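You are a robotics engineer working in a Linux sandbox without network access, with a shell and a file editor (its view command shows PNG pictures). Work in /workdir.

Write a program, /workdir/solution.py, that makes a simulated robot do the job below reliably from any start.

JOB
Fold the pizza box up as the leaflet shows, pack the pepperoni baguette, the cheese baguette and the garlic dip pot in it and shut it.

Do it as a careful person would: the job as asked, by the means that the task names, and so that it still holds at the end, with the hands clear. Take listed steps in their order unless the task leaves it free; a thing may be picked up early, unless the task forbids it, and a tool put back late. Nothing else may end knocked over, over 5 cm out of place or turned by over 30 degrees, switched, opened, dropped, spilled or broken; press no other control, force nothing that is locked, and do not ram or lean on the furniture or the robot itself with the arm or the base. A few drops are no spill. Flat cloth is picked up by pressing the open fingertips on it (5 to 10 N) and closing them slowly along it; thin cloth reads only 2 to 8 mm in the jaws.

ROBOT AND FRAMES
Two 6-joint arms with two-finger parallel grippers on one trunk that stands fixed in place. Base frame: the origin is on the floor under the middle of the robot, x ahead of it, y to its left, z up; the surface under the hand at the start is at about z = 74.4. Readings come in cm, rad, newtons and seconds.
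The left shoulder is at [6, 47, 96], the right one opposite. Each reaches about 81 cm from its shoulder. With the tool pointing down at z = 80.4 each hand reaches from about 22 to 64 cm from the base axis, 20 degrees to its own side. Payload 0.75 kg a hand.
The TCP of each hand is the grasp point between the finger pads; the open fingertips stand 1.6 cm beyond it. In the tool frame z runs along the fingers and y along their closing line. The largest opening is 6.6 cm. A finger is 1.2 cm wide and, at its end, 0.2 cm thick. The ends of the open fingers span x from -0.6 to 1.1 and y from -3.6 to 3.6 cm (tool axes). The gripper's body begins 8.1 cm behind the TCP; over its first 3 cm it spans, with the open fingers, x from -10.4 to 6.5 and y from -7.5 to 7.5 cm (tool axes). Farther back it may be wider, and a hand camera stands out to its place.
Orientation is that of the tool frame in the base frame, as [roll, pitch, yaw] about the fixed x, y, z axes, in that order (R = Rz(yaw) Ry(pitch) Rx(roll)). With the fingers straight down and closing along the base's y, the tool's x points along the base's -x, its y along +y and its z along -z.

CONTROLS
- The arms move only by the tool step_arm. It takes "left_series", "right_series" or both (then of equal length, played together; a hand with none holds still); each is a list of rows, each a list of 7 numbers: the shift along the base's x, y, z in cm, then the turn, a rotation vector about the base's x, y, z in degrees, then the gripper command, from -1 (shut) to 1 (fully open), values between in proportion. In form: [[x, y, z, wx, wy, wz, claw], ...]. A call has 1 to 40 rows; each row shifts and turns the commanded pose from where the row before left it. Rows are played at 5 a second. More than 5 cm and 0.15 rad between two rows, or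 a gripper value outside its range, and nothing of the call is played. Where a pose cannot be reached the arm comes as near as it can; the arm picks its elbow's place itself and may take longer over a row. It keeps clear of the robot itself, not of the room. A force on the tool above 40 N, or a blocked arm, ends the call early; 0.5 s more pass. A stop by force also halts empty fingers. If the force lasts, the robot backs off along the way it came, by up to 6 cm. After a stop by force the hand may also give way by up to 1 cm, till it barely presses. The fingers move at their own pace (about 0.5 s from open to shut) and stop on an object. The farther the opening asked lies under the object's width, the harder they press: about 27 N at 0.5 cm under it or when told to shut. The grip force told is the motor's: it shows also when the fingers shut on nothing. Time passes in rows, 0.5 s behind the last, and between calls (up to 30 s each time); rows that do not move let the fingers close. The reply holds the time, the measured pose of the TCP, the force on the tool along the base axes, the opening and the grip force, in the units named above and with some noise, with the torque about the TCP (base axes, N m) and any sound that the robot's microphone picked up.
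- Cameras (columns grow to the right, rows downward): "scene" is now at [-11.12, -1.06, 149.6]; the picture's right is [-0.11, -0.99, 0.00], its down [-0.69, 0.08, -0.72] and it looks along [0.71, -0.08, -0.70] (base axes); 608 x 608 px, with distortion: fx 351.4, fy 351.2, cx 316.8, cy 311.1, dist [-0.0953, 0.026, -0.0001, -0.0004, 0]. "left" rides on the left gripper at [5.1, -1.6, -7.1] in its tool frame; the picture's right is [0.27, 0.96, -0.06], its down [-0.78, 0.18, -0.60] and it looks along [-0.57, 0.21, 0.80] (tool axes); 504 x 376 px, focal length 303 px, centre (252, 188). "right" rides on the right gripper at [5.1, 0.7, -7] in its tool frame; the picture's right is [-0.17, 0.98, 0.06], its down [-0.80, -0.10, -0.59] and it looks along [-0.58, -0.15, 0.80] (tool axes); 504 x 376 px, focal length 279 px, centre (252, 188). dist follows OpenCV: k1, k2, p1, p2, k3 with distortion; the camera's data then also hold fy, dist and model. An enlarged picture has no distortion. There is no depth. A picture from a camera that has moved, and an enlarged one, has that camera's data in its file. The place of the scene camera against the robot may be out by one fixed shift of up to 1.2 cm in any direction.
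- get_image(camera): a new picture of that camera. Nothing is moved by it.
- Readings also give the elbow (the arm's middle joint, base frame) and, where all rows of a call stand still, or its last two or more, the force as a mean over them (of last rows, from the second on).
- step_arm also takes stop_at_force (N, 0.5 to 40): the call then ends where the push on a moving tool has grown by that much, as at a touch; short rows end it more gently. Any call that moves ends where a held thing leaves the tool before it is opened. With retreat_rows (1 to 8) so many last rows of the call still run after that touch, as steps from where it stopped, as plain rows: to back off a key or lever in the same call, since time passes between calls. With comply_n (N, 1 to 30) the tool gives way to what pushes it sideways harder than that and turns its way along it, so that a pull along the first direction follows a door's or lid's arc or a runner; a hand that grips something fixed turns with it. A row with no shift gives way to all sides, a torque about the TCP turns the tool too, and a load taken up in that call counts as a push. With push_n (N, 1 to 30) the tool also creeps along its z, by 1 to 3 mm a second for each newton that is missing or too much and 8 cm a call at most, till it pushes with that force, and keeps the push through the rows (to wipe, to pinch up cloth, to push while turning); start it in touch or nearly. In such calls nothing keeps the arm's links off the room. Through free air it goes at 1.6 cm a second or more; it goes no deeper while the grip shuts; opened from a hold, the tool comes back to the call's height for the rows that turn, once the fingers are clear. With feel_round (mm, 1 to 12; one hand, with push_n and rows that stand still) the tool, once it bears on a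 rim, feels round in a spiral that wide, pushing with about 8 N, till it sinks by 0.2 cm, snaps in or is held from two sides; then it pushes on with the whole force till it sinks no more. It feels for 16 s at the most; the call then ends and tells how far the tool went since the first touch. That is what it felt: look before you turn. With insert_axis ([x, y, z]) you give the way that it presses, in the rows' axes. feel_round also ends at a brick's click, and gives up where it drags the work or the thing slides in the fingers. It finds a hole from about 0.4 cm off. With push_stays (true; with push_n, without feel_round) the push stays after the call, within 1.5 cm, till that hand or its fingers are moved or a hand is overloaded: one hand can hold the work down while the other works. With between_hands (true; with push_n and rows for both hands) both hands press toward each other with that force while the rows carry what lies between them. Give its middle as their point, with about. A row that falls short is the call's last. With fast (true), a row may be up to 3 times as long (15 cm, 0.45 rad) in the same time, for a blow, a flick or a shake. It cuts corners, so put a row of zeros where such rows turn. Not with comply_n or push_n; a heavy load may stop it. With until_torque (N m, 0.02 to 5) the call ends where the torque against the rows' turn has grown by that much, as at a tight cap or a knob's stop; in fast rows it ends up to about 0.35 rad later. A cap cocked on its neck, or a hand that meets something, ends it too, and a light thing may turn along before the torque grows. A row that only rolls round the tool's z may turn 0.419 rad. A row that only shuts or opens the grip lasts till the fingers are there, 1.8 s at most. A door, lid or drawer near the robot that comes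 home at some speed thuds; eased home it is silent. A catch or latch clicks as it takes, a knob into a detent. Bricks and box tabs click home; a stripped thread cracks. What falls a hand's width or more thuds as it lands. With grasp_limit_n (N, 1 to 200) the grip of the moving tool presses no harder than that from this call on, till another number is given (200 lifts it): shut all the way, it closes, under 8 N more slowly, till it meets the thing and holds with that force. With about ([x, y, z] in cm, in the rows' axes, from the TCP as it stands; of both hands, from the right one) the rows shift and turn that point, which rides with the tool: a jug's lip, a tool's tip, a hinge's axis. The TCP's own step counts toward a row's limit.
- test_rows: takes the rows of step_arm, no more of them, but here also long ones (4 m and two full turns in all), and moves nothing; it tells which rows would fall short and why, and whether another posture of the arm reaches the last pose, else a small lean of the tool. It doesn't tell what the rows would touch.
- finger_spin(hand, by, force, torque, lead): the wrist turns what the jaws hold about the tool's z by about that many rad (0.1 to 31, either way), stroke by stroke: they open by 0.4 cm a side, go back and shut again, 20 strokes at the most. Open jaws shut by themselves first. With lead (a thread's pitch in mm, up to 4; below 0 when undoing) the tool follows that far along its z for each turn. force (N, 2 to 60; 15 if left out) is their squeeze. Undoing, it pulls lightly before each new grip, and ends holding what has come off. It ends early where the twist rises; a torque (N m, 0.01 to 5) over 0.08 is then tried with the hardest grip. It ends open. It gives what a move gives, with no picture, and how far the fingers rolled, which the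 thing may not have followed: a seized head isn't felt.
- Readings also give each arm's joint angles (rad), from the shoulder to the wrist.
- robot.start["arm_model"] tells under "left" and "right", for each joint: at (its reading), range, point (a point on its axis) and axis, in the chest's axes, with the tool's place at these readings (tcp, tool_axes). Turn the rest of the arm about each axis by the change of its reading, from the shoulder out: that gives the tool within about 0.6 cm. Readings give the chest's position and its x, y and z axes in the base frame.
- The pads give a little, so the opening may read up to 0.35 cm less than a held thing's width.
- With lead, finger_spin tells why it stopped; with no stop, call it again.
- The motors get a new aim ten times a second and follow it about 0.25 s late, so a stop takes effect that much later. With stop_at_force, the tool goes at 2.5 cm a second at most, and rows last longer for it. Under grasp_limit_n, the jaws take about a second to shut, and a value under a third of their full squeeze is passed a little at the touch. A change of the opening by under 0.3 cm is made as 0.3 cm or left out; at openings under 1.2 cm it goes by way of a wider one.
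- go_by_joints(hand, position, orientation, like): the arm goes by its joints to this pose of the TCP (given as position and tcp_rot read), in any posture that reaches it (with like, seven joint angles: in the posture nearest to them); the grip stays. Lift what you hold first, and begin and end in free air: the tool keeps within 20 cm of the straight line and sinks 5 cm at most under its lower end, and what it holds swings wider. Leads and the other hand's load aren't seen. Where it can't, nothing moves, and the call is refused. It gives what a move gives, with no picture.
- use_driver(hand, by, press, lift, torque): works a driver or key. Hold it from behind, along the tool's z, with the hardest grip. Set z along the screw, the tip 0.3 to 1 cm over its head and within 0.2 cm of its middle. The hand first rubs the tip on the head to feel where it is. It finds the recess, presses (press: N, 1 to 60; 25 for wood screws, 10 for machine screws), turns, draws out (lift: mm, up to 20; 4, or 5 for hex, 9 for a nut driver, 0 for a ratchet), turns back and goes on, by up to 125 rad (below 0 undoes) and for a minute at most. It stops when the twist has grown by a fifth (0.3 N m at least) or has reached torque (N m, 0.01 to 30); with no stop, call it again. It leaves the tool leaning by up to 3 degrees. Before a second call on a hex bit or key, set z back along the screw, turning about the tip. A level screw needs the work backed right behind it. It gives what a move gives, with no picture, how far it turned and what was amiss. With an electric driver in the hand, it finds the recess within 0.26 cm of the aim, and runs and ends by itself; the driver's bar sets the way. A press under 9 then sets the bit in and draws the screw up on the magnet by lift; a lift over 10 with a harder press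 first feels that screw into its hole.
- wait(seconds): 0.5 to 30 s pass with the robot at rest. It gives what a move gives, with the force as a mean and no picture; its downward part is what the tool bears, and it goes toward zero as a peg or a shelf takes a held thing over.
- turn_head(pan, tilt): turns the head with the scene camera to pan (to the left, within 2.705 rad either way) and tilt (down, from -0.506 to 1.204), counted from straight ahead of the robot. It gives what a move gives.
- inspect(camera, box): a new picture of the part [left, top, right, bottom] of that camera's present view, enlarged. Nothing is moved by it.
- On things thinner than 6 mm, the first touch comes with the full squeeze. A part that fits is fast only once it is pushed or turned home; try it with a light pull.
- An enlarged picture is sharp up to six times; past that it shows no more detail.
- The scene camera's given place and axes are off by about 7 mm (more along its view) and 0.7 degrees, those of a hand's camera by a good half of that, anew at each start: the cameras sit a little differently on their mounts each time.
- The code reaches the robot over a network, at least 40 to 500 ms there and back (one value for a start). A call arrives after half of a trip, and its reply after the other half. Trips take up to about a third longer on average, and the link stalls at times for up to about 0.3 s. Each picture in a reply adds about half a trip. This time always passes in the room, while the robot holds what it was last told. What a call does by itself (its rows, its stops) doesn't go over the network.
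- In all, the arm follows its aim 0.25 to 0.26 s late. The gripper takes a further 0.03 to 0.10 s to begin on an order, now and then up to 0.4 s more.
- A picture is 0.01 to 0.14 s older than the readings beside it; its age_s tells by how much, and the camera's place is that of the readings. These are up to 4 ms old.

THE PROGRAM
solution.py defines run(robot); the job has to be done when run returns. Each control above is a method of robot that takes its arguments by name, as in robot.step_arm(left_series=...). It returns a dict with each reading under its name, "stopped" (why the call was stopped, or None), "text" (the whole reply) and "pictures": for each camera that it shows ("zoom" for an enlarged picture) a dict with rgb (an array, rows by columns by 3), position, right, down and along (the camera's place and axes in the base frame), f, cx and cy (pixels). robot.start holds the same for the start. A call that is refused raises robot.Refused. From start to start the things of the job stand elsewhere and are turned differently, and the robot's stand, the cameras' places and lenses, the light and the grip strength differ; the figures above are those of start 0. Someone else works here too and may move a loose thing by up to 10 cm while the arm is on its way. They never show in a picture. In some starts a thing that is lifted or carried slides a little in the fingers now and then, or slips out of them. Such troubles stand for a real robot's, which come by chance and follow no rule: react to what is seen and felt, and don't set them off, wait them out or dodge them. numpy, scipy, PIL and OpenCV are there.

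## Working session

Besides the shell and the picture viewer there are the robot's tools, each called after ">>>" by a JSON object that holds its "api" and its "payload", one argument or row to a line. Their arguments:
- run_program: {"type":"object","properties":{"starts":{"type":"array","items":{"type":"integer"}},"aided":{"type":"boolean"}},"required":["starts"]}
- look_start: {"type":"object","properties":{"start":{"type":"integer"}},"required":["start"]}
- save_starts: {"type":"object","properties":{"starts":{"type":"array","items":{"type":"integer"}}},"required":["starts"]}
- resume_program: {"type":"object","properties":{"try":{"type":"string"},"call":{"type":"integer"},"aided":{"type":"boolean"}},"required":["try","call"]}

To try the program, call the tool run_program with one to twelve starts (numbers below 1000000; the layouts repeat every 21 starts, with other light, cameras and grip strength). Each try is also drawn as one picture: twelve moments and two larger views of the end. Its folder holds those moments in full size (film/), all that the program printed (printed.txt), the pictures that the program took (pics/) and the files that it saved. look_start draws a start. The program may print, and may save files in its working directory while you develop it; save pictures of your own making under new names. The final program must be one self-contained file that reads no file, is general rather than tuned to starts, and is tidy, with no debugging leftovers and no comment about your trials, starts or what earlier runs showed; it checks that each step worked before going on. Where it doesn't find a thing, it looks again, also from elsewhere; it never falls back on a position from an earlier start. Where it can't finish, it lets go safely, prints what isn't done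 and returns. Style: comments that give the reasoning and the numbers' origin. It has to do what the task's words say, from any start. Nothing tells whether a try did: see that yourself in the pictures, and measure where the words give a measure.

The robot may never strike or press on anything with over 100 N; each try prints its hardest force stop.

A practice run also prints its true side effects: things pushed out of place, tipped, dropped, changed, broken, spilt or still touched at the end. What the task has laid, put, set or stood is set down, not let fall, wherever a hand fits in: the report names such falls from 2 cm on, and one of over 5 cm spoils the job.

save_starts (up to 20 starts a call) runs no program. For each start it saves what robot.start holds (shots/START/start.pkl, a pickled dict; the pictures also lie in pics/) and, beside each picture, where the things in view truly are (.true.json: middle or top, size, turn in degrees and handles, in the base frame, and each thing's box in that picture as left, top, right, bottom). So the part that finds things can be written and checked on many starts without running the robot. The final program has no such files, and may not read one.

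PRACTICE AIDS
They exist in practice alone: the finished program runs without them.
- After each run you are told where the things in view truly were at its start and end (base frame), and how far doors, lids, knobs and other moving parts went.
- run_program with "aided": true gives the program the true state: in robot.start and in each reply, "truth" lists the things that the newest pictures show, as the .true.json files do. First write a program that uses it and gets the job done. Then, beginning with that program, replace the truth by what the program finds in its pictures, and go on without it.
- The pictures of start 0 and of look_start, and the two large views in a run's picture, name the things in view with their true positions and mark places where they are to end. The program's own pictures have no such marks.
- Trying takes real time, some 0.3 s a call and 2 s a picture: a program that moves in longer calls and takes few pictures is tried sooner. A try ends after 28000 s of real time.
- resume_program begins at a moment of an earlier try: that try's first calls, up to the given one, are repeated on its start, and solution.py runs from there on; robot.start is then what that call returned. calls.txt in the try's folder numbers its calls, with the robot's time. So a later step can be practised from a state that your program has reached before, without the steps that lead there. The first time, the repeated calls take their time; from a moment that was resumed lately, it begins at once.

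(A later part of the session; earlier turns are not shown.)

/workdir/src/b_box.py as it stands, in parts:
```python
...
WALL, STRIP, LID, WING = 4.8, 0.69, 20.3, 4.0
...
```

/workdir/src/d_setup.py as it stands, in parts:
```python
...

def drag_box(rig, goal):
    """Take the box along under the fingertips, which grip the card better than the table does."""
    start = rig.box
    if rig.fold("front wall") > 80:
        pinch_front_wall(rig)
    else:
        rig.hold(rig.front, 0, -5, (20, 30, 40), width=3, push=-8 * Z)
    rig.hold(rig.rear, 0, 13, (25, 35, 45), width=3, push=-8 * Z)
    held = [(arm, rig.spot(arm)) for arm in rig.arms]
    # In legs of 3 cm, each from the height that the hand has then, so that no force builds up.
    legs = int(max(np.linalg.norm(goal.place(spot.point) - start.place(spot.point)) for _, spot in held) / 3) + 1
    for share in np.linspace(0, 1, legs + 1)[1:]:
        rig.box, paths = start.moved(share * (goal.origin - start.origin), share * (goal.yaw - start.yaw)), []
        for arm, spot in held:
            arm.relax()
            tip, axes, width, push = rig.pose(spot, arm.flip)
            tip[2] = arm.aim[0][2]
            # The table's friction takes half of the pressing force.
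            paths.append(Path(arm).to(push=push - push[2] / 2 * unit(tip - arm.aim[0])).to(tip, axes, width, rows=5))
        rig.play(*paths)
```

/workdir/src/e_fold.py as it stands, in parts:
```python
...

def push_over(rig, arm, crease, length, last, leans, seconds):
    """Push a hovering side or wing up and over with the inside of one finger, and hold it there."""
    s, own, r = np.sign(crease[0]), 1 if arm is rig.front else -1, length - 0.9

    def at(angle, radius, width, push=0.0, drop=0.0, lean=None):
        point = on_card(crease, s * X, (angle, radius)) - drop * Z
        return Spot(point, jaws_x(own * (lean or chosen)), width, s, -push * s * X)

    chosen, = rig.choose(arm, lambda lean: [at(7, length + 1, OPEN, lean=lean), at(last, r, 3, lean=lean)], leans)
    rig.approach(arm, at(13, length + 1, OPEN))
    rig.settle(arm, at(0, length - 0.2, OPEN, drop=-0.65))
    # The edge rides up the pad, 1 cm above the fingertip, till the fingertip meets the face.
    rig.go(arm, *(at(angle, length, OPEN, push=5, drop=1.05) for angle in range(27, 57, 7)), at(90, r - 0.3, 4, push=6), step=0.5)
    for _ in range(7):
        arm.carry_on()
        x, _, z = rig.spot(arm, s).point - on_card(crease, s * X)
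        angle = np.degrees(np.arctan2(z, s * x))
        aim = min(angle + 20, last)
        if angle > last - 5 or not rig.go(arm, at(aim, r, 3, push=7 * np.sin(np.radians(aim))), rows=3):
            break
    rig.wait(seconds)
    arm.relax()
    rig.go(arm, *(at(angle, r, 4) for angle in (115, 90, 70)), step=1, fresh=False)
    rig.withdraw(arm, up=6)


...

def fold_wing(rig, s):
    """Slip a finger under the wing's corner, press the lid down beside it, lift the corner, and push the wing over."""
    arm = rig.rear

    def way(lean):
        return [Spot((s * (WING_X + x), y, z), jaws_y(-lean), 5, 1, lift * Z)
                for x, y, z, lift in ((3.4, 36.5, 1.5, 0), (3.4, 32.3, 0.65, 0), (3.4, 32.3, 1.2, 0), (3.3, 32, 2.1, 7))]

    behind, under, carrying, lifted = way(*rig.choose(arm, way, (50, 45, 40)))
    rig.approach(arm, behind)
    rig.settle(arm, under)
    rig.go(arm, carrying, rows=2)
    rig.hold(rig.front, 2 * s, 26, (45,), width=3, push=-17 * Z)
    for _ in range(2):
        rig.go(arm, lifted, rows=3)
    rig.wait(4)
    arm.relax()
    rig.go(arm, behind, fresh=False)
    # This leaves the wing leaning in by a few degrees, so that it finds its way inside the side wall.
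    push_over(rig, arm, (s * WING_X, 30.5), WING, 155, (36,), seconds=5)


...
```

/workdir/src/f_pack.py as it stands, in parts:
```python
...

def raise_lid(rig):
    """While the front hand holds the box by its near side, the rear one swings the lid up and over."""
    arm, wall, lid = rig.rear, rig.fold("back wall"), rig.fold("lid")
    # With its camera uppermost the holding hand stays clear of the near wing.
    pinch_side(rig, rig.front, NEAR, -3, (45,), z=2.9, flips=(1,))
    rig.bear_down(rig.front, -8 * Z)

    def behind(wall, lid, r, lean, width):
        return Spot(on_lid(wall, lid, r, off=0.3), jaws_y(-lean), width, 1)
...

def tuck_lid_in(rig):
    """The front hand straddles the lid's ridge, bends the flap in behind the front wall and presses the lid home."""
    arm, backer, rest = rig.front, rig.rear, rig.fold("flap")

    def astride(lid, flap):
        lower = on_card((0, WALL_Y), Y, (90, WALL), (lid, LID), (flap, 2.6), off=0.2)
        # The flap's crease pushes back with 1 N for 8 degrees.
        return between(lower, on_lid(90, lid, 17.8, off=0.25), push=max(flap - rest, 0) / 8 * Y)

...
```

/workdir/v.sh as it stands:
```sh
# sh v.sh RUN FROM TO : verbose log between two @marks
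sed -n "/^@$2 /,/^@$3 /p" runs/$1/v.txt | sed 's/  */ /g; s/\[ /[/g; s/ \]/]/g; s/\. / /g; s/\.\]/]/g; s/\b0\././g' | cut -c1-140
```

>>> {"api": "run_program", "payload": {
  "starts": [0,2,12,14,15,7],
  "aided": true
}}

```text
start 0: the program ran to its end; ended at 1941 s after 730 calls; force stops 3, the hardest at 40 N; side effects: pizza pan was pushed out of place; picture: runs/057_start0/film.png
truly, at the start (base frame, cm): pizza box middle [41.9, -10.1, 74.5], turned -8.0 degrees; pepperoni baguette middle [44.8, -55.5, 75.6], turned -104.0 degrees; pizza box inside top [41.9, -10.0, 74.7], turned -8.0 degrees; cheese baguette middle [33.3, -50.2, 75.6], turned -112.0 degrees; garlic dip pot middle [41.2, 39.2, 75.5], turned -126.0 degrees; pizza box left back ear middle [31.2, 4.5, 74.5], turned to 0.0 degrees (shut 90.0, open 0.0); pizza box left side middle [29.4, -8.4, 74.5], turned to 0.0 degrees (shut 90.0, open 0.0); pizza box back wall middle [43.6, 2.8, 74.5], turned to -0.0 degrees (shut 90.0, open 0.0); pizza box left lid wing middle [33.9, 17.1, 74.5], turned to 0.0 degrees (shut 90.0, open 0.0); pizza box inner wall middle [39.3, -28.5, 74.5], turned to 0.0 degrees (shut 90.0, open 0.0); pizza box wall top middle [39.7, -25.8, 74.5], turned to 0.0 degrees (shut 90.0, open 0.0); baking tray middle [40.0, -52.2, 74.9], turned 73.0 degrees; pizza box front wall middle [40.1, -23.1, 74.5], turned to -0.0 degrees (shut 90.0, open 0.0); pizza box lid middle [45.3, 15.2, 74.5], turned to 0.0 degrees (shut 90.0, open 0.0); pizza box left front ear middle [27.6, -21.6, 74.5], turned to -0.0 degrees (shut 90.0, open 0.0); pizza box right back ear middle [56.0, 1.1, 74.5], turned to 0.0 degrees (shut 90.0, open 0.0)
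truly, at the end (base frame, cm): pizza box middle [42.9, -38.3, 74.5], turned -1.0 degrees; pepperoni baguette middle [47.2, -40.1, 75.5], turned -100.0 degrees; pizza box inside top [42.9, -38.2, 74.7], turned -1.0 degrees; cheese baguette middle [38.7, -40.2, 75.5], turned -84.0 degrees; garlic dip pot middle [43.2, -3.2, 76.7], turned -131.0 degrees; pizza box wall top middle [42.7, -48.7, 79.4], turned to 83.5 degrees (shut 90.0, open 0.0); baking tray middle [41.4, -57.3, 74.9], turned 89.0 degrees; pizza box front wall middle [42.7, -49.0, 77.0], turned to 89.4 degrees (shut 90.0, open 0.0); pizza box inner wall middle [42.7, -48.3, 77.1], turned to 95.6 degrees (shut 90.0, open 0.0); pizza box left side middle [32.7, -38.1, 77.0], turned to 88.9 degrees (shut 90.0, open 0.0); pizza box left back ear middle [35.7, -27.9, 77.0], turned to 91.9 degrees (shut 90.0, open 0.0); pizza box right side middle [53.1, -38.6, 77.0], turned to 88.9 degrees (shut 90.0, open 0.0); pizza box right back ear middle [50.7, -28.3, 77.0], turned to 92.1 degrees (shut 90.0, open 0.0); pizza box back wall middle [43.3, -25.2, 74.5], turned to 0.0 degrees (shut 90.0, open 0.0)
truly, parts that move: pizza box left back ear turns from 90 (shut) to 0 (open) degrees: 0 at the start, -1.8 to 172 on the way, 91.9 at the end; pizza box left side turns from 90 (shut) to 0 (open) degrees: 0 at the start, 0 to 135.2 on the way, 88.9 at the end; pizza box back wall turns from 90 (shut) to 0 (open) degrees: -0 at the start, -0 to 18.7 on the way, 0 at the end; pizza box left lid wing turns from 90 (shut) to 0 (open) degrees: 0 at the start, 0 to 160.9 on the way, 94.9 at the end; pizza box inner wall turns from 90 (shut) to 0 (open) degrees: 0 at the start, 0 to 104.9 on the way, 95.6 at the end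; pizza box wall top turns from 90 (shut) to 0 (open) degrees: 0 at the start, 0 to 100.1 on the way, 83.5 at the end; pizza box front wall turns from 90 (shut) to 0 (open) degrees: -0 at the start, -1.4 to 90.8 on the way, 89.4 at the end; pizza box lid turns from 90 (shut) to 0 (open) degrees: 0 at the start, -2.3 to 32.6 on the way, -0 at the end

start 2: the program ran to its end; ended at 2039 s after 884 calls; force stops 5, the hardest at 40 N; side effects: pizza box lid is still touched; picture: runs/057_start2/film.png
truly, at the start (base frame, cm): pizza box middle [42.3, -15.3, 74.6], turned 3.0 degrees; pepperoni baguette middle [29.9, -47.8, 75.7], turned 60.0 degrees; pizza box inside top [42.3, -15.2, 74.8], turned 3.0 degrees; cheese baguette middle [33.3, -55.1, 75.7], turned 27.0 degrees; garlic dip pot middle [49.1, 30.0, 75.7], turned 46.0 degrees; baking tray middle [31.5, -50.9, 74.9], turned -135.0 degrees; pizza box inner wall middle [43.2, -33.8, 74.6], turned to 0.0 degrees (shut 90.0, open 0.0); pizza box wall top middle [43.1, -31.1, 74.6], turned to -0.0 degrees (shut 90.0, open 0.0); pizza box left front ear middle [30.4, -29.2, 74.6], turned to -0.0 degrees (shut 90.0, open 0.0); pizza box left back ear middle [29.1, -3.0, 74.6], turned to 0.0 degrees (shut 90.0, open 0.0); pizza box front wall middle [42.9, -28.4, 74.6], turned to -0.0 degrees (shut 90.0, open 0.0); pizza box left lid wing middle [29.4, 10.0, 74.6], turned to 0.0 degrees (shut 90.0, open 0.0); pizza box back wall middle [41.6, -2.3, 74.6], turned to -0.0 degrees (shut 90.0, open 0.0); pizza box left side middle [29.7, -16.0, 74.6], turned to 0.0 degrees (shut 90.0, open 0.0); pizza box lid middle [41.0, 10.2, 74.6], turned to -0.0 degrees (shut 90.0, open 0.0);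 pizza box right front ear middle [55.5, -27.9, 74.6], turned to -0.0 degrees (shut 90.0, open 0.0)
truly, at the end (base frame, cm): pizza box middle [33.6, 4.5, 74.8], turned 53.0 degrees; garlic dip pot middle [29.1, 8.8, 75.8], turned 91.0 degrees; baking tray middle [31.5, -50.9, 74.9], turned -135.0 degrees
truly, parts that move: pizza box inner wall turns from 90 (shut) to 0 (open) degrees: 0 at the start, 0 to 110.8 on the way, 101.4 at the end; pizza box wall top turns from 90 (shut) to 0 (open) degrees: -0 at the start, -0 to 103.1 on the way, 77.5 at the end; pizza box left front ear turns from 90 (shut) to 0 (open) degrees: -0 at the start, -0.4 to 172 on the way, 89.6 at the end; pizza box left back ear turns from 90 (shut) to 0 (open) degrees: 0 at the start, -0.4 to 172 on the way, 168.7 at the end; pizza box front wall turns from 90 (shut) to 0 (open) degrees: -0 at the start, -2.3 to 92.1 on the way, 89.6 at the end; pizza box left lid wing turns from 90 (shut) to 0 (open) degrees: 0 at the start, 0 to 161 on the way, 102.5 at the end; pizza box back wall turns from 90 (shut) to 0 (open) degrees: -0 at the start, -3.8 to 25 on the way, 23.4 at the end; pizza box left side turns from 90 (shut) to 0 (open) degrees: 0 at the start, 0 to 134.3 on the way, 88.4 at the end

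start 12: the program ran to its end; ended at 581 s after 231 calls; force stops 0; side effects: none; picture: runs/057_start12/film.png
truly, at the start (base frame, cm): pizza box middle [47.2, -3.8, 74.8], turned 19.0 degrees; pepperoni baguette middle [67.8, -46.6, 75.9], turned -21.0 degrees; pizza box inside top [47.1, -3.7, 74.9], turned 19.0 degrees; cheese baguette middle [71.6, -35.5, 75.9], turned 156.0 degrees; garlic dip pot middle [38.3, 47.2, 75.9], turned -109.0 degrees; pizza box left back ear middle [31.0, 4.3, 74.8], turned to 0.0 degrees (shut 90.0, open 0.0); pizza box left lid wing middle [27.7, 16.8, 74.8], turned to 0.0 degrees (shut 90.0, open 0.0); pizza box back wall middle [42.9, 8.5, 74.8], turned to -0.0 degrees (shut 90.0, open 0.0); pizza box lid middle [38.7, 20.3, 74.8], turned to 0.0 degrees (shut 90.0, open 0.0); pizza box left side middle [35.3, -8.0, 74.8], turned to 0.0 degrees (shut 90.0, open 0.0); pizza box lid flap middle [34.7, 31.8, 74.8], turned to 0.0 degrees (shut 90.0, open 0.0); pizza box right lid wing middle [49.5, 24.5, 74.8], turned to 0.0 degrees (shut 90.0, open 0.0); pizza box right back ear middle [54.7, 12.6, 74.8], turned to 0.0 degrees (shut 90.0, open 0.0); pizza box left front ear middle [39.7, -20.5, 74.8], turned to -0.0 degrees (shut 90.0, open 0.0)
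truly, at the end (base frame, cm): pizza box middle [46.5, -14.7, 74.9], turned 1.0 degrees; pepperoni baguette middle [67.8, -46.6, 75.9], turned -21.0 degrees; pizza box inside top [46.5, -14.5, 75.0], turned 1.0 degrees; cheese baguette middle [71.6, -35.5, 75.9], turned 156.0 degrees; garlic dip pot middle [38.3, 47.2, 75.9], turned -109.0 degrees; pizza box left front ear middle [34.2, -28.1, 74.8], turned to -0.0 degrees (shut 90.0, open 0.0); pizza box inner wall middle [46.8, -33.2, 74.9], turned to 0.1 degrees (shut 90.0, open 0.0); pizza box wall top middle [46.7, -30.5, 74.9], turned to 0.3 degrees (shut 90.0, open 0.0); pizza box front wall middle [46.7, -27.7, 74.9], turned to 0.5 degrees (shut 90.0, open 0.0)
truly, parts that move: pizza box left back ear turns from 90 (shut) to 0 (open) degrees: 0 at the start, 0 to 9 on the way, 1.4 at the end; pizza box left lid wing turns from 90 (shut) to 0 (open) degrees: 0 at the start, 0 to 1.6 on the way, 1.4 at the end; pizza box back wall turns from 90 (shut) to 0 (open) degrees: -0 at the start, -2 to 6.6 on the way, -0.1 at the end; pizza box lid turns from 90 (shut) to 0 (open) degrees: 0 at the start, 0 to 0 on the way, -0 at the end; pizza box left side turns from 90 (shut) to 0 (open) degrees: 0 at the start, -18.1 to 10.8 on the way, -3.8 at the end; pizza box lid flap turns from 90 (shut) to 0 (open) degrees: 0 at the start, 0 to 0 on the way, -0 at the end; pizza box right lid wing turns from 90 (shut) to 0 (open) degrees: 0 at the start, 0 to 0 on the way, 0 at the end; pizza box right back ear turns from 90 (shut) to 0 (open) degrees: 0 at the start, -0.1 to 0.4 on the way, 0.4 at the end

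start 14: the program ran to its end; ended at 1909 s after 844 calls; force stops 6, the hardest at 40 N; side effects: none; picture: runs/057_start14/film.png
truly, at the start (base frame, cm): pizza box middle [37.2, 8.2, 74.7], turned -162.0 degrees; pepperoni baguette middle [66.4, -46.8, 75.9], turned 28.0 degrees; pizza box inside top [37.3, 8.1, 74.9], turned -162.0 degrees; cheese baguette middle [59.7, -43.6, 75.9], turned -131.0 degrees; garlic dip pot middle [35.5, 35.4, 75.8], turned 77.0 degrees; pizza box right side middle [25.2, 4.4, 74.7], turned to 0.0 degrees (shut 90.0, open 0.0); pizza box front wall middle [33.2, 20.7, 74.7], turned to -0.0 degrees (shut 90.0, open 0.0); pizza box back wall middle [41.2, -4.2, 74.7], turned to -0.0 degrees (shut 90.0, open 0.0); pizza box right lid wing middle [34.1, -20.0, 74.7], turned to 0.0 degrees (shut 90.0, open 0.0); pizza box wall top middle [32.3, 23.3, 74.7], turned to 0.0 degrees (shut 90.0, open 0.0); pizza box left side middle [49.2, 12.1, 74.7], turned to 0.0 degrees (shut 90.0, open 0.0); pizza box right front ear middle [21.2, 17.0, 74.7], turned to -0.0 degrees (shut 90.0, open 0.0); pizza box right back ear middle [29.3, -8.0, 74.7], turned to 0.0 degrees (shut 90.0, open 0.0); pizza box lid middle [45.1, -16.2, 74.7], turned to 0.0 degrees (shut 90.0, open 0.0); pizza box inner wall middle [31.5, 25.8, 74.7], turned to 0.0 degrees (shut 90.0, open 0.0); pizza box left front ear middle [45.1, 24.7, 74.7], turned to -0.0 degrees (shut 90.0, open 0.0)
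truly, at the end (base frame, cm): pizza box middle [46.6, 15.0, 74.7], turned 176.0 degrees; pepperoni baguette middle [50.8, 12.8, 75.8], turned 80.0 degrees; pizza box inside top [46.6, 14.8, 74.9], turned 176.0 degrees; cheese baguette middle [42.3, 11.9, 75.8], turned -82.0 degrees; garlic dip pot middle [46.5, 21.0, 76.1], turned 77.0 degrees; pizza box wall top middle [47.2, 25.3, 79.6], turned to 83.6 degrees (shut 90.0, open 0.0); paper napkins middle [68.2, 60.1, 81.5], turned -70.0 degrees; pizza box front wall middle [47.3, 25.7, 77.2], turned to 89.4 degrees (shut 90.0, open 0.0); baking tray middle [62.9, -45.1, 75.1], turned 65.0 degrees; pizza box inner wall middle [47.2, 24.9, 77.3], turned to 95.5 degrees (shut 90.0, open 0.0)
truly, parts that move: pizza box right side turns from 90 (shut) to 0 (open) degrees: 0 at the start, 0 to 137.3 on the way, 88.7 at the end; pizza box front wall turns from 90 (shut) to 0 (open) degrees: -0 at the start, -0.8 to 90.9 on the way, 89.4 at the end; pizza box back wall turns from 90 (shut) to 0 (open) degrees: -0 at the start, -0 to 71.4 on the way, 51 at the end; pizza box right lid wing turns from 90 (shut) to 0 (open) degrees: 0 at the start, 0 to 162.9 on the way, 101 at the end; pizza box wall top turns from 90 (shut) to 0 (open) degrees: 0 at the start, 0 to 105.7 on the way, 83.6 at the end; pizza box left side turns from 90 (shut) to 0 (open) degrees: 0 at the start, -8.7 to 145.2 on the way, 88.7 at the end; pizza box right front ear turns from 90 (shut) to 0 (open) degrees: -0 at the start, -5.9 to 172 on the way, 89.6 at the end; pizza box right back ear turns from 90 (shut) to 0 (open) degrees: 0 at the start, -5.9 to 172 on the way, 167.9 at the end

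start 15: the program ran to its end; ended at 1795 s after 778 calls; force stops 2, the hardest at 40 N; side effects: pizza pan was pushed out of place; picture: runs/057_start15/film.png
truly, at the start (base frame, cm): pizza box middle [48.6, -1.0, 73.4], turned 13.0 degrees; pepperoni baguette middle [50.9, -32.6, 74.6], turned 112.0 degrees; pizza box inside top [48.5, -0.8, 73.5], turned 13.0 degrees; cheese baguette middle [58.5, -40.2, 74.6], turned -139.0 degrees; garlic dip pot middle [64.2, 43.2, 74.4], turned -44.0 degrees; pizza box left back ear middle [33.4, 8.8, 73.4], turned to 0.0 degrees (shut 90.0, open 0.0); pizza box back wall middle [45.5, 11.7, 73.4], turned to -0.0 degrees (shut 90.0, open 0.0); pizza box left lid wing middle [31.3, 21.6, 73.4], turned to 0.0 degrees (shut 90.0, open 0.0); pizza box left side middle [36.4, -3.9, 73.4], turned to 0.0 degrees (shut 90.0, open 0.0); pizza box lid middle [42.6, 23.9, 73.4], turned to 0.0 degrees (shut 90.0, open 0.0); pizza box left front ear middle [39.5, -16.8, 73.4], turned to -0.0 degrees (shut 90.0, open 0.0); pizza box inner wall middle [52.9, -19.0, 73.4], turned to 0.0 degrees (shut 90.0, open 0.0); pizza box wall top middle [52.3, -16.4, 73.4], turned to 0.0 degrees (shut 90.0, open 0.0); pizza box right back ear middle [57.8, 14.6, 73.4], turned to 0.0 degrees (shut 90.0, open 0.0); pizza box front wall middle [51.6, -13.7, 73.4], turned to -0.0 degrees (shut 90.0, open 0.0); pizza box right lid wing middle [53.8, 27.0, 73.4], turned to 0.0 degrees (shut 90.0, open 0.0)
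truly, at the end (base frame, cm): pizza box middle [41.6, -10.4, 73.4], turned 1.0 degrees; garlic dip pot middle [41.7, -4.9, 74.7], turned -73.0 degrees; baking tray middle [54.7, -41.5, 73.7], turned 64.0 degrees
truly, parts that move: pizza box left back ear turns from 90 (shut) to 0 (open) degrees: 0 at the start, -2.6 to 172 on the way, 90.1 at the end; pizza box back wall turns from 90 (shut) to 0 (open) degrees: -0 at the start, -3.6 to 90.5 on the way, 88.7 at the end; pizza box left lid wing turns from 90 (shut) to 0 (open) degrees: 0 at the start, 0 to 164.2 on the way, 96.5 at the end; pizza box left side turns from 90 (shut) to 0 (open) degrees: 0 at the start, 0 to 135.7 on the way, 89.3 at the end; pizza box lid turns from 90 (shut) to 0 (open) degrees: 0 at the start, -0.6 to 92 on the way, 92 at the end; pizza box left front ear turns from 90 (shut) to 0 (open) degrees: -0 at the start, -2.6 to 172 on the way, 89.6 at the end; pizza box inner wall turns from 90 (shut) to 0 (open) degrees: 0 at the start, 0 to 109.1 on the way, 94.1 at the end; pizza box wall top turns from 90 (shut) to 0 (open) degrees: 0 at the start, 0 to 102.5 on the way, 85.1 at the end

start 7: the program ran to its end; ended at 2151 s after 980 calls; force stops 1, the hardest at 61 N; side effects: none; picture: runs/057_start7/film.png
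truly, at the start (base frame, cm): pizza box middle [44.0, -5.6, 74.3], turned 34.0 degrees; pepperoni baguette middle [52.1, -36.6, 75.4], turned -149.0 degrees; pizza box inside top [43.9, -5.4, 74.5], turned 34.0 degrees; cheese baguette middle [52.5, -46.8, 75.4], turned 11.0 degrees; garlic dip pot middle [32.9, 46.6, 75.4], turned 112.0 degrees; pizza box left front ear middle [41.0, -23.6, 74.3], turned to 0.0 degrees (shut 90.0, open 0.0); pizza box back wall middle [36.7, 5.3, 74.3], turned to -0.0 degrees (shut 90.0, open 0.0); pizza box left side middle [33.6, -12.6, 74.3], turned to 0.0 degrees (shut 90.0, open 0.0); pizza box lid middle [29.7, 15.7, 74.3], turned to -0.0 degrees (shut 90.0, open 0.0); pizza box right back ear middle [47.2, 12.2, 74.3], turned to 0.0 degrees (shut 90.0, open 0.0); pizza box left back ear middle [26.4, -1.7, 74.3], turned to 0.0 degrees (shut 90.0, open 0.0); pizza box right lid wing middle [39.2, 22.5, 74.3], turned to 0.0 degrees (shut 90.0, open 0.0); pizza box left lid wing middle [19.9, 9.5, 74.3], turned to 0.0 degrees (shut 90.0, open 0.0); pizza box front wall middle [51.3, -16.4, 74.3], turned to -0.0 degrees (shut 90.0, open 0.0); pizza box wall top middle [52.8, -18.7, 74.3], turned to -0.0 degrees (shut 90.0, open 0.0); pizza box inner wall middle [54.3, -20.9, 74.3], turned to 0.0 degrees (shut 90.0, open 0.0)
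truly, at the end (base frame, cm): pizza box middle [43.2, -8.4, 74.3], turned 0.0 degrees; garlic dip pot middle [43.0, -2.3, 75.7], turned 112.0 degrees; baking tray middle [52.2, -39.9, 74.6], turned -173.0 degrees
truly, parts that move: pizza box left front ear turns from 90 (shut) to 0 (open) degrees: 0 at the start, -2.3 to 172 on the way, 89.6 at the end; pizza box back wall turns from 90 (shut) to 0 (open) degrees: -0 at the start, -0.1 to 90.5 on the way, 87.9 at the end; pizza box left side turns from 90 (shut) to 0 (open) degrees: 0 at the start, 0 to 135.4 on the way, 89.2 at the end; pizza box lid turns from 90 (shut) to 0 (open) degrees: -0 at the start, -2.2 to 93.9 on the way, 93.9 at the end; pizza box right back ear turns from 90 (shut) to 0 (open) degrees: 0 at the start, -7.1 to 172 on the way, 90.1 at the end; pizza box left back ear turns from 90 (shut) to 0 (open) degrees: 0 at the start, -2.3 to 172 on the way, 90 at the end; pizza box right lid wing turns from 90 (shut) to 0 (open) degrees: 0 at the start, 0 to 164.8 on the way, 96.1 at the end; pizza box left lid wing turns from 90 (shut) to 0 (open) degrees: 0 at the start, 0 to 156.2 on the way, 91.2 at the end
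```

```bash
cd /workdir && python3 lg.py 057 | sed -E 's/drag_box/D/g; s/ = (s[LR]=[0-9]+\([0-9]+\) )?([fb]e[LR])=[0-9]+\((8[6-9]|9[0-5])\)//g; s/@[0-9]+ f_ear -?1 -?1 @/@/g; s/ = cal/ cal/g'
```

```text
## 057_start0 
  food 38,-73:4.7/0.05 40,39:4.3/0.42 44,-54:5.4/0.97 32,-49:5.1/0.47 =(41,-10,-7) cal l 7 0.99 cal r 7 1.00 @55 D 40.5,-11,0 = 
  @71 raise_ear = feR=6(7) @90 raise_ear = feR=14(16) @108 c_near_side = sL=24(25) feR=24(27) @131 D 45,-9,0 =(45,-9,-3) @147 f_side -1 = sL=80(80) @165 flatten_ear = feR=6(8) @175 D 39,-7,0 =(40,-7,-3) @192 D 42,-7,4 =(42,-7,2) @207 c_far_side = sL=80(80) sR=17(22) @225 f_side 1 = sR=83(82) 
  @266 f_ear 1 -1 @308 f_ear 1 1 @329 stand_side_up 1 = sR=83(82) 
  @344 c_front_wall = fw=11(12) @364 c_top_strip = fw=12(16) top=63(59) @387 roll_front_over !413 click, click =(41,-7,1) fw=90(90) top=81(81) in=20(98) 
  @418 D 40.5,-19,0 =(41,-19,-0) lid=-1(-2) @437 c_lid = lid=13(11) @455 D 43.5,-19,0 =(43,-19,2) lid=10(10) @470 f_wing 1 !481 STOP-l-force = lid=5(4) wR=85(7) @497 f_wing 1 !507 STOP-l-force = lid=3(2) wR=83(9) @525 c_lid = lid=12(10) wR=82(9) @543 f_wing 1 !553 STOP-l-force = lid=4(2) wR=94(92) @573 f_wing -1 =(44,-21,5) lid=3(2) wL=95(95) @601 c_lid = lid=12(10) @619 f_flap = lid=7(6) flap=72(70) 
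  @640 D 42,-9,4 =(42,-9,2) @661 put_in pepperoni (([-0.2, -45.6]), -15, 5.4) -8.0 = @684 put_in cheese (([-11.5, -39.9]), -22, 5.2) 8.0 = @711 put_in garlic dip pot (([-0.4, 48.7]), -85, 4.3) 0 # Stopped: the box cannot be made out Not done: packing, shutting the box. END 730 t=1938 sL=89 sR=89 feL=90 feR=90 beL=92 beR=92 fw=89 top=84 in=96 bw=0 lid=-0 wL=95 wR=92 flap=55
## 057_start12 
  food 39,48:4.6/0.53 68,-45:5.0/0.87 72,-34:4.9/0.50 =(48,-3,19) cal l 7 0.98 cal r 7 0.99 @56 D 46.5,-15,-4 =(47,-14,2) cal l 14 0.98 cal r 14 0.97 
  @125 raise_ear = feR=14(14) @143 c_near_side = sL=2(-3) feR=30(28) @166 c_near_side = sL=2(-2) feR=32(29) @188 c_near_side = sL=2(-3) feR=34(30) @210 c_near_side = sL=3(-4) feR=34(30) # Stopped: the near side stays at 3 degrees Not done: folding the sides up, turning the ears in, rolling the front wall over, folding the lid's wings and flap, packing, shutting the box. END 231 t=581 sL=-4 sR=1 feL=-0 feR=30 beL=1 beR=0 fw=0 top=0 in=0 bw=-0 lid=-0 wL=1 wR=0 flap=-0
## 057_start14 
  food 21,-34:3.0/0.07 34,35:4.6/0.60 65,-47:5.4/0.93 58,-43:6.0/0.61 =(36,8,18) cal l 7 1.00 cal r 7 0.99 @55 D 40.5,9,0 =(40,9,6) @71 D 40.5,9,0 = @86 D 40.5,9,0 =(41,9,3) cal l 14 0.99 cal r 14 0.99 
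  @149 raise_ear = feR=12(12) @166 D 42,7,-4 =(42,7,-0) @181 c_near_side = sL=23(24) feR=24(27) @204 D 43.5,5,-4 =(44,5,-3) @219 f_side -1 = sL=82(82) @238 flatten_ear = feR=6(8) @248 c_far_side = sL=82(82) sR=17(21) @266 f_side 1 = sR=87(87) feR=6(-2) beR=1(-11) 
  @307 f_ear 1 -1 @349 f_ear 1 1 
  @370 c_front_wall = fw=11(13) @388 c_top_strip = fw=19(19) top=63(62) @411 roll_front_over !430 STOP-l-held !432 STOP-l-held !435 STOP-l-held !438 STOP-l-held !443 click, click !444 STOP-l-force = sR=80(89) fw=90(90) top=81(82) in=20(97) 
  @449 D 42,19,0 =(42,19,0) lid=-1(-2) @468 c_lid = lid=10(9) @486 f_wing 1 !497 STOP-r-force = lid=5(5) wR=103(101) @515 f_wing -1 =(44,19,-3) lid=3(4) wL=95(96) @543 c_lid = lid=11(10) @561 f_flap = lid=6(6) flap=96(74) 
  @582 D 42,7,0 =(42,7,1) flap=96(74) @604 put_in pepperoni (([21.7, 54.4]), 64, 5.4) 8.0 = @631 put_in cheese (([16.7, 50.6]), 40, 5.6) -8.0 =(42,8,-4) @655 put_in garlic dip pot (([-9.7, -26.3]), 49, 4.6) 0 = 
  @677 D 42,7,0 =(42,7,-1) @692 close_lid !727 STOP-l-force # Letting go and looking again: something keeps the lid from going down. =(44,9,-2) POSERR [0.03 -0.61] beL=92(168) beR=96(164) bw=54(52) lid=65(97) @732 close_lid !765 STOP-l-force # Letting go and looking again: something keeps the lid from going down. =(44,10,-3) POSERR [-0.03 -1.19] fw=78(89) bw=61(51) lid=57(97) @771 close_lid !802 STOP-l-force # Letting go and looking again: something keeps the lid from going down. =(45,12,-4) POSERR [-0 -1.15] bw=57(52) lid=64(98) @807 close_lid !839 STOP-l-force # Letting go and looking again: something keeps the lid from going down. =(46,14,-4) POSERR [-0.04 -1.18] bw=56(51) lid=63(98) # Stopped: the lid stays at 63 degrees Not done: shutting the box. END 844 t=1909 sL=89 sR=89 feL=90 feR=90 beL=168 beR=164 fw=89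 top=84 in=96 bw=51 lid=98 wL=101 wR=105 flap=74
## 057_start15 
  food 64,44:4.2/0.33 58,-38:6.3/0.58 50,-31:5.2/0.93 =(49,0,13) cal l 7 0.96 cal r 7 1.00 @56 D 43.5,-9,12 =(46,-7,12) @74 D 43.5,-7,8 =(43,-7,10) @89 D 43.5,-7,4 = cal l 14 0.95 cal r 14 1.00 
  @153 D 39,-5,0 =(39,-5,2) @169 raise_ear = feR=10(13) @187 D 45,-3,4 =(45,-3,5) @203 c_near_side = sL=24(24) feR=28(27) @228 f_side -1 = sL=80(81) @247 flatten_ear = feR=6(8) @257 c_far_side = sL=80(81) sR=18(20) @275 D 40.5,-3,0 =(40,-3,-1) @291 f_side 1 = sR=84(82) 
  @331 f_ear 1 -1 = sL=66(81) sR=81(78) feL=104(93) feR=104(90) @352 f_ear -1 1 beL=92(90) @373 f_ear 1 1 
  @394 c_front_wall =(39,-4,-3) fw=12(13) @412 c_top_strip = fw=16(18) top=64(60) @434 roll_front_over !453 STOP-r-held !456 STOP-r-held !461 STOP-r-force !463 click, click = fw=90(90) top=81(80) in=40(99) 
  @468 D 40.5,-15,8 =(41,-15,7) lid=0(0) @486 c_lid = lid=10(10) @506 f_wing 1 !519 STOP-l-force = lid=4(5) wR=97(95) @536 D 42,-15,0 =(42,-15,0) lid=7(7) @551 f_wing -1 =(44,-17,-0) lid=3(5) wL=62(54) @580 c_lid = lid=12(11) @598 f_wing -1 = lid=5(6) wL=95(97) @626 f_flap = lid=4(5) flap=76(74) 
  @647 D 42,-9,0 =(42,-9,-1) @667 put_in pepperoni (([8.9, -29]), 37, 5.1) -8.0 = @691 put_in cheese (([17.8, -34.5]), -37, 6.3) 8.0 = @716 put_in garlic dip pot (([22.2, 53.6]), -81, 4.3) 0 = 
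  @738 close_lid = bw=88(89) lid=90(92) # The box is folded, packed and shut. END 778 t=1795 sL=89 sR=89 feL=90 feR=90 beL=90 beR=90 fw=89 top=85 in=94 bw=89 lid=92 wL=96 wR=95 flap=88
## 057_start2 
  food 48,30:4.6/0.42 32,-53:5.3/0.36 29,-46:5.1/0.74 =(42,-14,3) cal l 7 0.98 cal r 7 0.99 
  @56 raise_ear = feR=14(14) @74 c_near_side = sL=24(24) feR=26(27) @98 D 40.5,-9,16 =(41,-9,12) @115 D 40.5,-11,8 =(41,-11,10) @130 f_side -1 = sL=80(80) @149 flatten_ear = feR=6(8) @159 c_far_side = sL=80(80) sR=17(20) @177 f_side 1 = sR=83(82) 
  @219 f_ear 1 -1 =(40,-10,9) sR=77(75) feR=92(90) @240 f_ear -1 1 = sL=82(80) beL=96(96) @261 f_ear 1 1 
  @282 D 39,-5,16 =(39,-5,15) @298 c_front_wall = fw=13(14) @316 D 40.5,-11,8 =(41,-11,11) @333 c_top_strip = fw=19(19) top=63(60) @355 D 42,-11,12 =(42,-11,12) @370 roll_front_over !388 STOP-r-held !391 STOP-r-force !413 STOP-l-force =(42,-10,12) fw=53(57) top=81(36) in=40(38) @418 D 43.5,-11,12 =(44,-11,13) top=81(36) @433 D 45,-11,16 =(45,-11,15) @448 roll_front_over !472 click, click = fw=90(90) top=60(81) in=0(98) 
  @477 D 40.5,-17,0 =(41,-17,0) lid=-0(0) @495 c_lid = lid=10(11) @513 D 42,-19,4 =(42,-19,3) lid=10(10) @528 f_wing 1 !537 STOP-r-force =(45,-19,15) lid=4(6) wR=1(11) @554 f_wing 1 !565 STOP-l-force = lid=4(5) wR=97(96) @583 D 42,-15,0 =(42,-15,0) lid=7(7) @600 f_wing -1 =(43,-15,2) lid=3(4) wL=95(95) @628 D 43.5,-21,-4 !640 REACH-l joint 2 at i =(44,-21,-4) lid=7(7) @645 D 43.5,-21,-8 =(44,-21,-7) lid=9(7) @660 D 42,-21,-12 =(42,-21,-11) lid=7(7) @674 c_lid = lid=12(12) @692 D 43.5,-21,-12 =(43,-21,-11) lid=13(11) @707 D 40.5,-15,0 =(40,-15,-0) lid=12(10) @724 D 42,-17,0 =(42,-17,0) lid=12(10) @738 f_flap = lid=6(6) flap=76(74) 
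  @759 D 39,-11,4 =(39,-11,5) @779 put_in pepperoni (([-12.1, -35.3]), -33, 5.1) -8.0 = @803 put_in cheese (([-9.3, -42.7]), -70, 5.4) 8.0 = @827 put_in garlic dip pot (([13.6, 40.5]), -75, 4.6) 0 
  @852 close_lid !878 STOP-l-force # RETRY left hand does not get to its place. =(33,6,54) beL=96(169) beR=96(168) bw=63(23) lid=92(126) # The box is folded, packed and shut. END 884 t=2038 sL=88 sR=88 feL=90 feR=90 beL=169 beR=168 fw=90 top=78 in=101 bw=23 lid=126 wL=102 wR=103 flap=73
## 057_start7 
  food 33,47:4.4/0.46 52,-45:5.5/0.38 52,-35:5.7/0.77 =(44,-5,34) cal l 7 0.93 cal r 7 1.00 @57 D 42,-5,4 =(44,-5,29) @74 D 42,-7,4 =(44,-6,23) @91 D 42,-5,4 =(44,-6,19) cal l 14 0.95 cal r 14 0.99 
  @156 D 40.5,-5,-12 =(44,-5,16) @174 D 39,-5,-16 =(44,-5,13) @192 D 39,-5,-16 =(44,-5,10) @209 raise_ear = feR=10(12) @227 c_near_side = sL=24(24) feR=26(27) @255 D 46.5,-5,8 =(47,-5,9) @270 D 48,-5,8 =(48,-5,10) @285 f_side -1 = sL=80(81) @304 D 39,-5,-16 =(43,-6,0) @324 flatten_ear = feR=6(8) @334 D 45,-5,4 =(45,-5,3) @349 c_far_side = sL=80(81) sR=20(22) @369 D 40.5,-5,0 =(41,-5,-0) @385 D 42,-5,0 =(42,-5,-0) @400 D 43.5,-5,-4 =(44,-5,-0) @414 f_side 1 = sR=83(82) 
  @434 D 43.5,-5,12 = @471 f_ear 1 -1 @492 f_ear -1 1 beL=92(91) @534 stand_side_up 1 = sR=84(82) 
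  @549 c_front_wall = fw=11(12) @567 c_top_strip = fw=12(17) top=71(64) @589 D 40.5,-7,-4 =(41,-7,-4) @605 D 42,-7,-8 =(42,-7,-5) @620 D 43.5,-3,-8 =(44,-3,-6) @635 roll_front_over !653 STOP-r-held !656 STOP-r-held !666 click, click !667 STOP-r-force = fw=89(89) top=81(82) in=20(97) 
  @672 D 40.5,-15,8 =(41,-15,8) lid=-1(-2) @691 c_lid = lid=12(10) @709 f_wing 1 = lid=6(6) wR=80(8) @736 f_wing 1 = lid=5(5) wR=98(97) @765 D 42,-15,0 =(42,-15,1) lid=6(6) @781 f_wing -1 =(44,-15,3) lid=5(4) wL=92(91) @808 f_flap = lid=4(3) flap=72(72) 
  @829 D 42,-9,0 =(42,-9,-0) @846 D 43.5,-7,0 =(44,-7,0) @864 put_in pepperoni (([8.6, -28.6]), -61, 5.7) -8.0 = @887 put_in cheese (([9 , -38.8]), -83, 5.5) 8.0 = @914 put_in garlic dip pot (([-9.8, 54.7]), -66, 4.4) 0 = 
  @937 close_lid = bw=88(88) lid=90(94) # The box is folded, packed and shut. END 980 t=2151 sL=89 sR=90 feL=90 feR=90 beL=90 beR=90 fw=89 top=86 in=93 bw=88 lid=94 wL=91 wR=96 flap=86
```

```bash
cd /workdir && sh v.sh 057_start14 692 732 | sed 's/raise_lid//; s/tuck_lid_in//' | tail -n +8 | cut -c1-110; sh v.sh 057_start7 937 999 | sed 's/raise_lid//; s/tuck_lid_in//' | tail -n +10| cut -c1-110;  sh v.sh 057_start2 852 999 | sed 's/raise_lid//; s/tuck_lid_in//' | tail -n +10| head -14 | cut -c1-110
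```

```text
 700  r [0 40 1.5] e [-0 -.1 0] F [-7 1 5] w6.6
 701  r [0 34.5 .6] e [.1 0 -.1] F [-8 2 5] w6.6
 702  r [0 32.8 8.3] e [.2 0 -.1] F [0 0 -8] w6.6 bw=8 lid=16
 703  r [0 28.2 14.9] e [0 .2 -.1] F [1 0 -8] w6.6 bw=18 lid=28
 704  r [0 19.1 21.1] e [.2 0 -.3] F [-8 5 0] w6.6 bw=33 lid=44
 705  r [0 8.2 22.3] e [.2 -0 -.1] F [-9 7 2] w6.6 bw=54 lid=53
 706  r [0 8.1 18.3] e [-.2 -0 .2] F [0 0 4] w0.0 lid=59
 707  r [0 4.4 16.4] e [.4 .4 .7] F [-11 13 9] w0.0 beL=109 beR=108 bw=59 lid=64 x=431 y=76 yaw=-179
 708  r [0 2.5 15.1] e [1.7 .8 1.6] F [-9 17 17] w0.0 beL=119 beR=115 bw=61 x=439 y=86 yaw=-175
 711  r [0 -.1 10.3] e [.8 -.3 3.4] F [-11 16 23] w0.0 sL=92 beL=148 beR=140 bw=71 lid=61 wL=105 wR=108 x=441 
 chose  l [] 1 strain .0
 713  l [0 -9.4 14.5] e [.1 -.1 0] F [12 8 -2] w4.2 sR=92 beL=165 beR=158 bw=53 lid=95 wL=107 wR=115 y=122 yaw
 714  l [0 -9.6 10.8] e [.2 -.3 .1] F [0 0 6] w4.2 beL=172 beR=170 bw=52 lid=107 wL=104 wR=110 y=112
 chose  r [45, 0] -1 strain .0
 717  r [0 14 3.8] e [0 -.1 0] F [-7 5 5] w5.0 wR=108
 718  r [0 11.3 3.8] e [-.1 .1 0] F [-9 7 4] w5.0
 719  l [0 -9.4 8.7] e [0 .1 .2] F [0 0 7] w3.9 sL=89 beR=172 lid=113 flap=79 y=101
 720  l [0 -9.7 8.5] e [-.1 .1 -.1] F [-7 -5 1] w3.9
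 721  l [0 -9.1 7.9] e [-0 0 -0] F [1 -2 4] w3.4 flap=98 y=99
 722  l [0 -9.2 6.9] e [-.2 .2 0] F [1 -1 5] w3.3 flap=102
 723  l [0 -9.3 6] e [-.1 .3 .3] F [1 0 6] w3.4 sR=89 lid=114 wL=107
 724  l [0 -9.7 5.8] e [.1 -.1 .1] F [-9 -5 9] w3.4 lid=116 wL=118 flap=88
 725  l [0 -10 5.8] e [.2 -.1 .5] F [-15 -10 17] w3.3 bw=54 wL=127 wR=127 flap=74
 726  l [0 -10.3 5.8] e [.4 .1 1.2] F [-17 -15 31] w3.4 wL=134 wR=134 x=444 y=97
 ! 727  stopped stopped in row 3 (left hand): the force on the tool passed its limit at 40 N (the rea
 727  l [0 -10.4 5.8] e [.5 .2 1.8] F [6 5 5] w3.5 top=85 in=94
 # Letting go and looking again: something keeps the lid from going down.
 = [43.6 8.8] -2 POSERR [.03 -.61] beL=92(168) beR=96(164) bw=54(52) lid=65(97) p780
@732 t=1661 close_lid
 947  l [0 34.5 .6] e [-.2 0 -.3] F [-7 2 5] w6.6
 948  l [0 34.5 .6] e [.1 0 -0] F [0 1 -8] w6.6
 949  l [0 32.8 8.3] e [-.1 0 -.2] F [0 0 -8] w6.6 bw=10 lid=13
 950  l [0 28.2 14.9] e [.3 .1 -.2] F [1 0 -8] w6.6 bw=20 lid=24
 951  l [0 19.1 21.1] e [.2 .1 .2] F [-8 6 0] w6.6 bw=44 lid=29
 952  l [0 8.2 22.3] e [0 -.2 -.2] F [-9 7 2] w6.6 bw=74
 953  l [0 8.1 18.3] e [-.1 .1 .2] F [1 -1 5] w0.0 bw=78 lid=26
 954  l [0 4.4 16.4] e [-.1 0 -.2] F [-9 9 5] w0.0 bw=90 lid=28
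 955  l [0 2.5 15.1] e [.1 -.1 -.2] F [-9 10 3] w0.0 lid=39
 958  l [0 -.1 10.3] e [-.1 .2 .2] F [-10 11 5] w0.0 lid=62
 chose  r [] 1 strain .0
 960  r [0 -10 15.3] e [.1 .1 0] F [15 10 0] w4.7
 961  r [0 -10.3 11.6] e [-.1 -.1 .1] F [2 2 5] w4.7 lid=67
 chose  l [45, 0] -1 strain .0
 964  l [0 14 3.8] e [-.1 0 .2] F [-7 5 4] w5.0
 965  l [0 11.3 3.8] e [0 -0 -.2] F [-9 7 5] w5.0
 966  l [0 11.3 3.8] e [-.1 -0 -0] F [11 -8 -8] w5.0
 967  r [0 -10.3 9.2] e [.1 -.1 .1] F [13 7 -3] w4.4 lid=73 flap=77
 968  r [0 -9.7 8.5] e [-.1 .3 -.1] F [6 1 -1] w3.8 bw=87 lid=77 flap=98
 969  r [0 -9.1 7.9] e [-.2 .3 .4] F [2 -1 4] w3.3 beR=90 flap=112
 970  r [0 -9.2 6.9] e [-.2 .3 0] F [2 -1 6] w3.3 beL=89 lid=81
 971  r [0 -9.3 6] e [-.2 .2 0] F [1 1 5] w3.4 in=93 lid=84 flap=109
 972  r [0 -9.7 5.8] e [.2 -.8 -.4] F [-1 0 -5] w3.5 lid=88 flap=90 y=-83
 973  r [0 -10 5.8] e [.2 -.5 -.2] F [-9 -6 3] w3.5 lid=89
 974  r [0 -10.3 5.8] e [-.1 -0 -.2] F [-10 -10 3] w3.5 lid=92 flap=88
 975  r [0 -10.4 5.8] e [0 .1 0] F [-11 -11 3] w3.5 lid=94 flap=86
 = [43.5 -7.4] 0 bw=88(88) lid=90(94) p1026
 # The box is folded, packed and shut.
END 980 t=2151 sL=89 sR=90 feL=90 feR=90 beL=90 beR=90 fw=89 top=86 in=93 bw=88 lid=94 wL=91 wR=96 flap=86
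 862  l [0 34.5 .6] e [-0 -0 -.2] F [-4 3 5] w6.6
 863  l [0 32.8 8.3] e [0 -0 .1] F [0 0 -8] w6.6 bw=5 lid=20
 864  l [0 28.2 14.9] e [.1 .1 -.3] F [1 0 -8] w6.6 bw=14 lid=32
 865  l [0 19.1 21.1] e [.1 -0 -.1] F [-6 7 1] w6.6 bw=22 lid=56
 866  l [0 8.2 22.3] e [.1 0 -.6] F [-7 10 1] w6.6 bw=25 lid=84 flap=58
 867  l [0 8.1 18.3] e [0 -.3 3] F [-3 4 18] w0.0 beL=100 beR=98 bw=23 lid=87
 868  l [0 4.4 16.4] e [0 -.6 .6] F [-1 -1 15] w0.0 beL=160 beR=159 lid=125 wL=101 wR=102
 869  l [0 2.5 15.1] e [.1 -.3 1] F [-1 0 19] w0.0 beL=164 beR=163 lid=127 flap=63
 872  l [0 -.1 10.3] e [0 .6 -.7] F [-9 13 7] w0.0 beL=172 beR=172 in=100 wL=106 wR=107 flap=47 x=378 y=-65 ya
 chose  r [] 1 strain .0
 874  r [0 -10 15.2] e [.1 -.1 -.1] F [12 7 -2] w4.7
 875  r [0 -10.2 11.5] e [-.1 -0 .1] F [1 1 4] w4.7
 chose  l [45, 0] -1 strain .0
 ! 878  stopped stopped in row 7 (left hand): the force on the tool passed its limit at 40 N (the rea
```

```bash
cd /workdir
f(){ sh v.sh $1 $2 $3 | sed 's/fold_wing//; s/push_over/p/; s/drag_box//; s/stopped stopped in//; s/the force on the tool passed its limit//' | tail -n +$4 | head -$5 | cut -c1-100; echo; }; f 057_start0 470 497 4 13; f 057_start7 709 736 8 8; f 057_start2 528 554 6 6; f 057_start15 551 580 9 13; f 057_start7 57 74 2 12
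```

```text
 474  l [13.1 32.3 .6] e [0 .1 -.1] F [-12 5 6] w5.0
 475  l [13.1 32.3 1.2] e [.2 -0 -0] F [20 -7 -9] w5.0
 chose  r [45, 10] -1 strain .0
 477  r [2 26 2] e [.2 -0 .1] F [-8 -8 6] w2.9 lid=8
 478  r [2 26 .6] e [.3 .3 .8] F [1 0 16] w2.9 lid=5 wR=11 y=-192 tilt=2
 press r [2.04 25.94 .67]
 480  l [13 32 2.1] e [.6 1.1 -1] F [12 1 -24] w5.2 wR=23 x=438 y=-196 tilt=5
 ! 481   row 3 (left hand):  at 40 N (the rea
 482  l [13 32 2.1] e [.8 1.2 -.9] F [2 0 0] w5.0 wR=7
 484  l [13.1 36.5 1.5] e [-0 -.2 .2] F [15 -6 -9] w5.0 lid=3
 chose p l [36] -1 strain .0
 486 p l [14.6 30.5 1.3] e [-.4 .1 -.3] F [1 0 5] w6.6
 487 p l [13.5 30.5 .8] e [0 -.1 -0] F [19 -8 -8] w6.6

 717  r [2 26 2] e [.3 .3 .4] F [-10 -11 8] w3.0 bw=2 lid=6 wR=2
 718  r [2 26 .6] e [.3 .4 1.3] F [3 2 18] w3.0 lid=4 wR=12 tilt=2
 press r [2.12 26.07 1.19]
 720  l [13 32 2.1] e [.5 -1.2 1.9] F [0 0 -6] w5.0 wR=7 x=403 y=-160 tilt=5
 721  l [13 32 2.1] e [.1 .1 -.2] F [0 0 4] w5.0
 723  l [13.1 36.5 1.5] e [.2 .1 .2] F [9 -5 -9] w5.0
 chose p l [36] -1 strain .0
 725 p l [14.6 30.5 1.3] e [-.2 .1 -0] F [0 1 4] w6.6

 chose  r [45, 0] -1 strain .0
 535  r [2 26 2] e [.1 -.1 .2] F [-7 -7 6] w2.9 wR=2
 536  r [2 26 .6] e [.5 .5 1.2] F [-2 -3 19] w2.9 lid=7 wR=13 x=427 y=-192
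 ! 537   row 2 (right hand):  at 40 N (the re
 press r [2.14 26.05 .94]
 538  l [13 32 2.1] e [1.2 1.1 -.4] F [12 -1 -15] w5.1 bw=-4 lid=5 wR=25 x=421 y=-199 yaw=2

 press r [-1.93 25.74 .68]
 561  l [-13 32 2.1] e [-.2 .2 -.6] F [-5 11 -21] w5.1 bw=-3 lid=3 wL=25 x=434 y=-168 yaw=3
 562  l [-13 32 2.1] e [.1 .1 -0] F [-3 11 -19] w5.1 wL=36 x=436
 564  l [-13.1 36.5 1.5] e [.7 -.2 .9] F [1 -1 1] w5.0 wL=17
 chose p l [36] -1 strain .0
 566 p l [-14.6 30.5 1.3] e [-.3 .1 0] F [-4 3 5] w6.6
 567 p l [-13.5 30.5 .8] e [-.1 -0 .1] F [-9 5 8] w6.6
 568 p l [-9.7 30.5 3] e [.1 -.5 .3] F [-9 0 -2] w4.1 wL=67 x=440 y=-177 yaw=1
 569 p l [-8.6 30.5 3.1] e [.5 -.2 .1] F [-12 0 6] w3.1 wL=90
 570 p l [-7.4 30.5 2.3] e [-.7 -.1 -.2] F [-13 2 9] w3.1
 571 p l [-7.1 30.5 1.8] e [-.9 -.2 -.1] F [-18 4 12] w3.2 wL=92
 572 p l [-6.9 30.5 1.5] e [-.8 -.3 -0] F [-21 7 17] w3.3 wL=96
 573 p l [-6.9 30.5 1.5] e [-.5 -.4 -.2] F [-25 9 17] w3.3 x=438 y=-180

 chose  r [20, 0] 1 strain .0
 60  r [0 -5 2] e [0 .1 .3] F [3 0 4] w3.0 x=440 y=-56 yaw=34
 61  r [0 -5 .6] e [-0 -0 0] F [-16 0 15] w2.9
 press r [-.01 -5.03 .62]
 chose  l [25, 20] 1 strain .0
 64  l [0 13 2] e [.3 -0 -.2] F [0 6 5] w3.0
 65  l [0 13 .6] e [-.1 -0 -0] F [0 6 9] w3.0
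 press l [-.04 12.97 .54]
 = [44.2 -5.1] 29 p92
@74 t=172  42,-7,4
```

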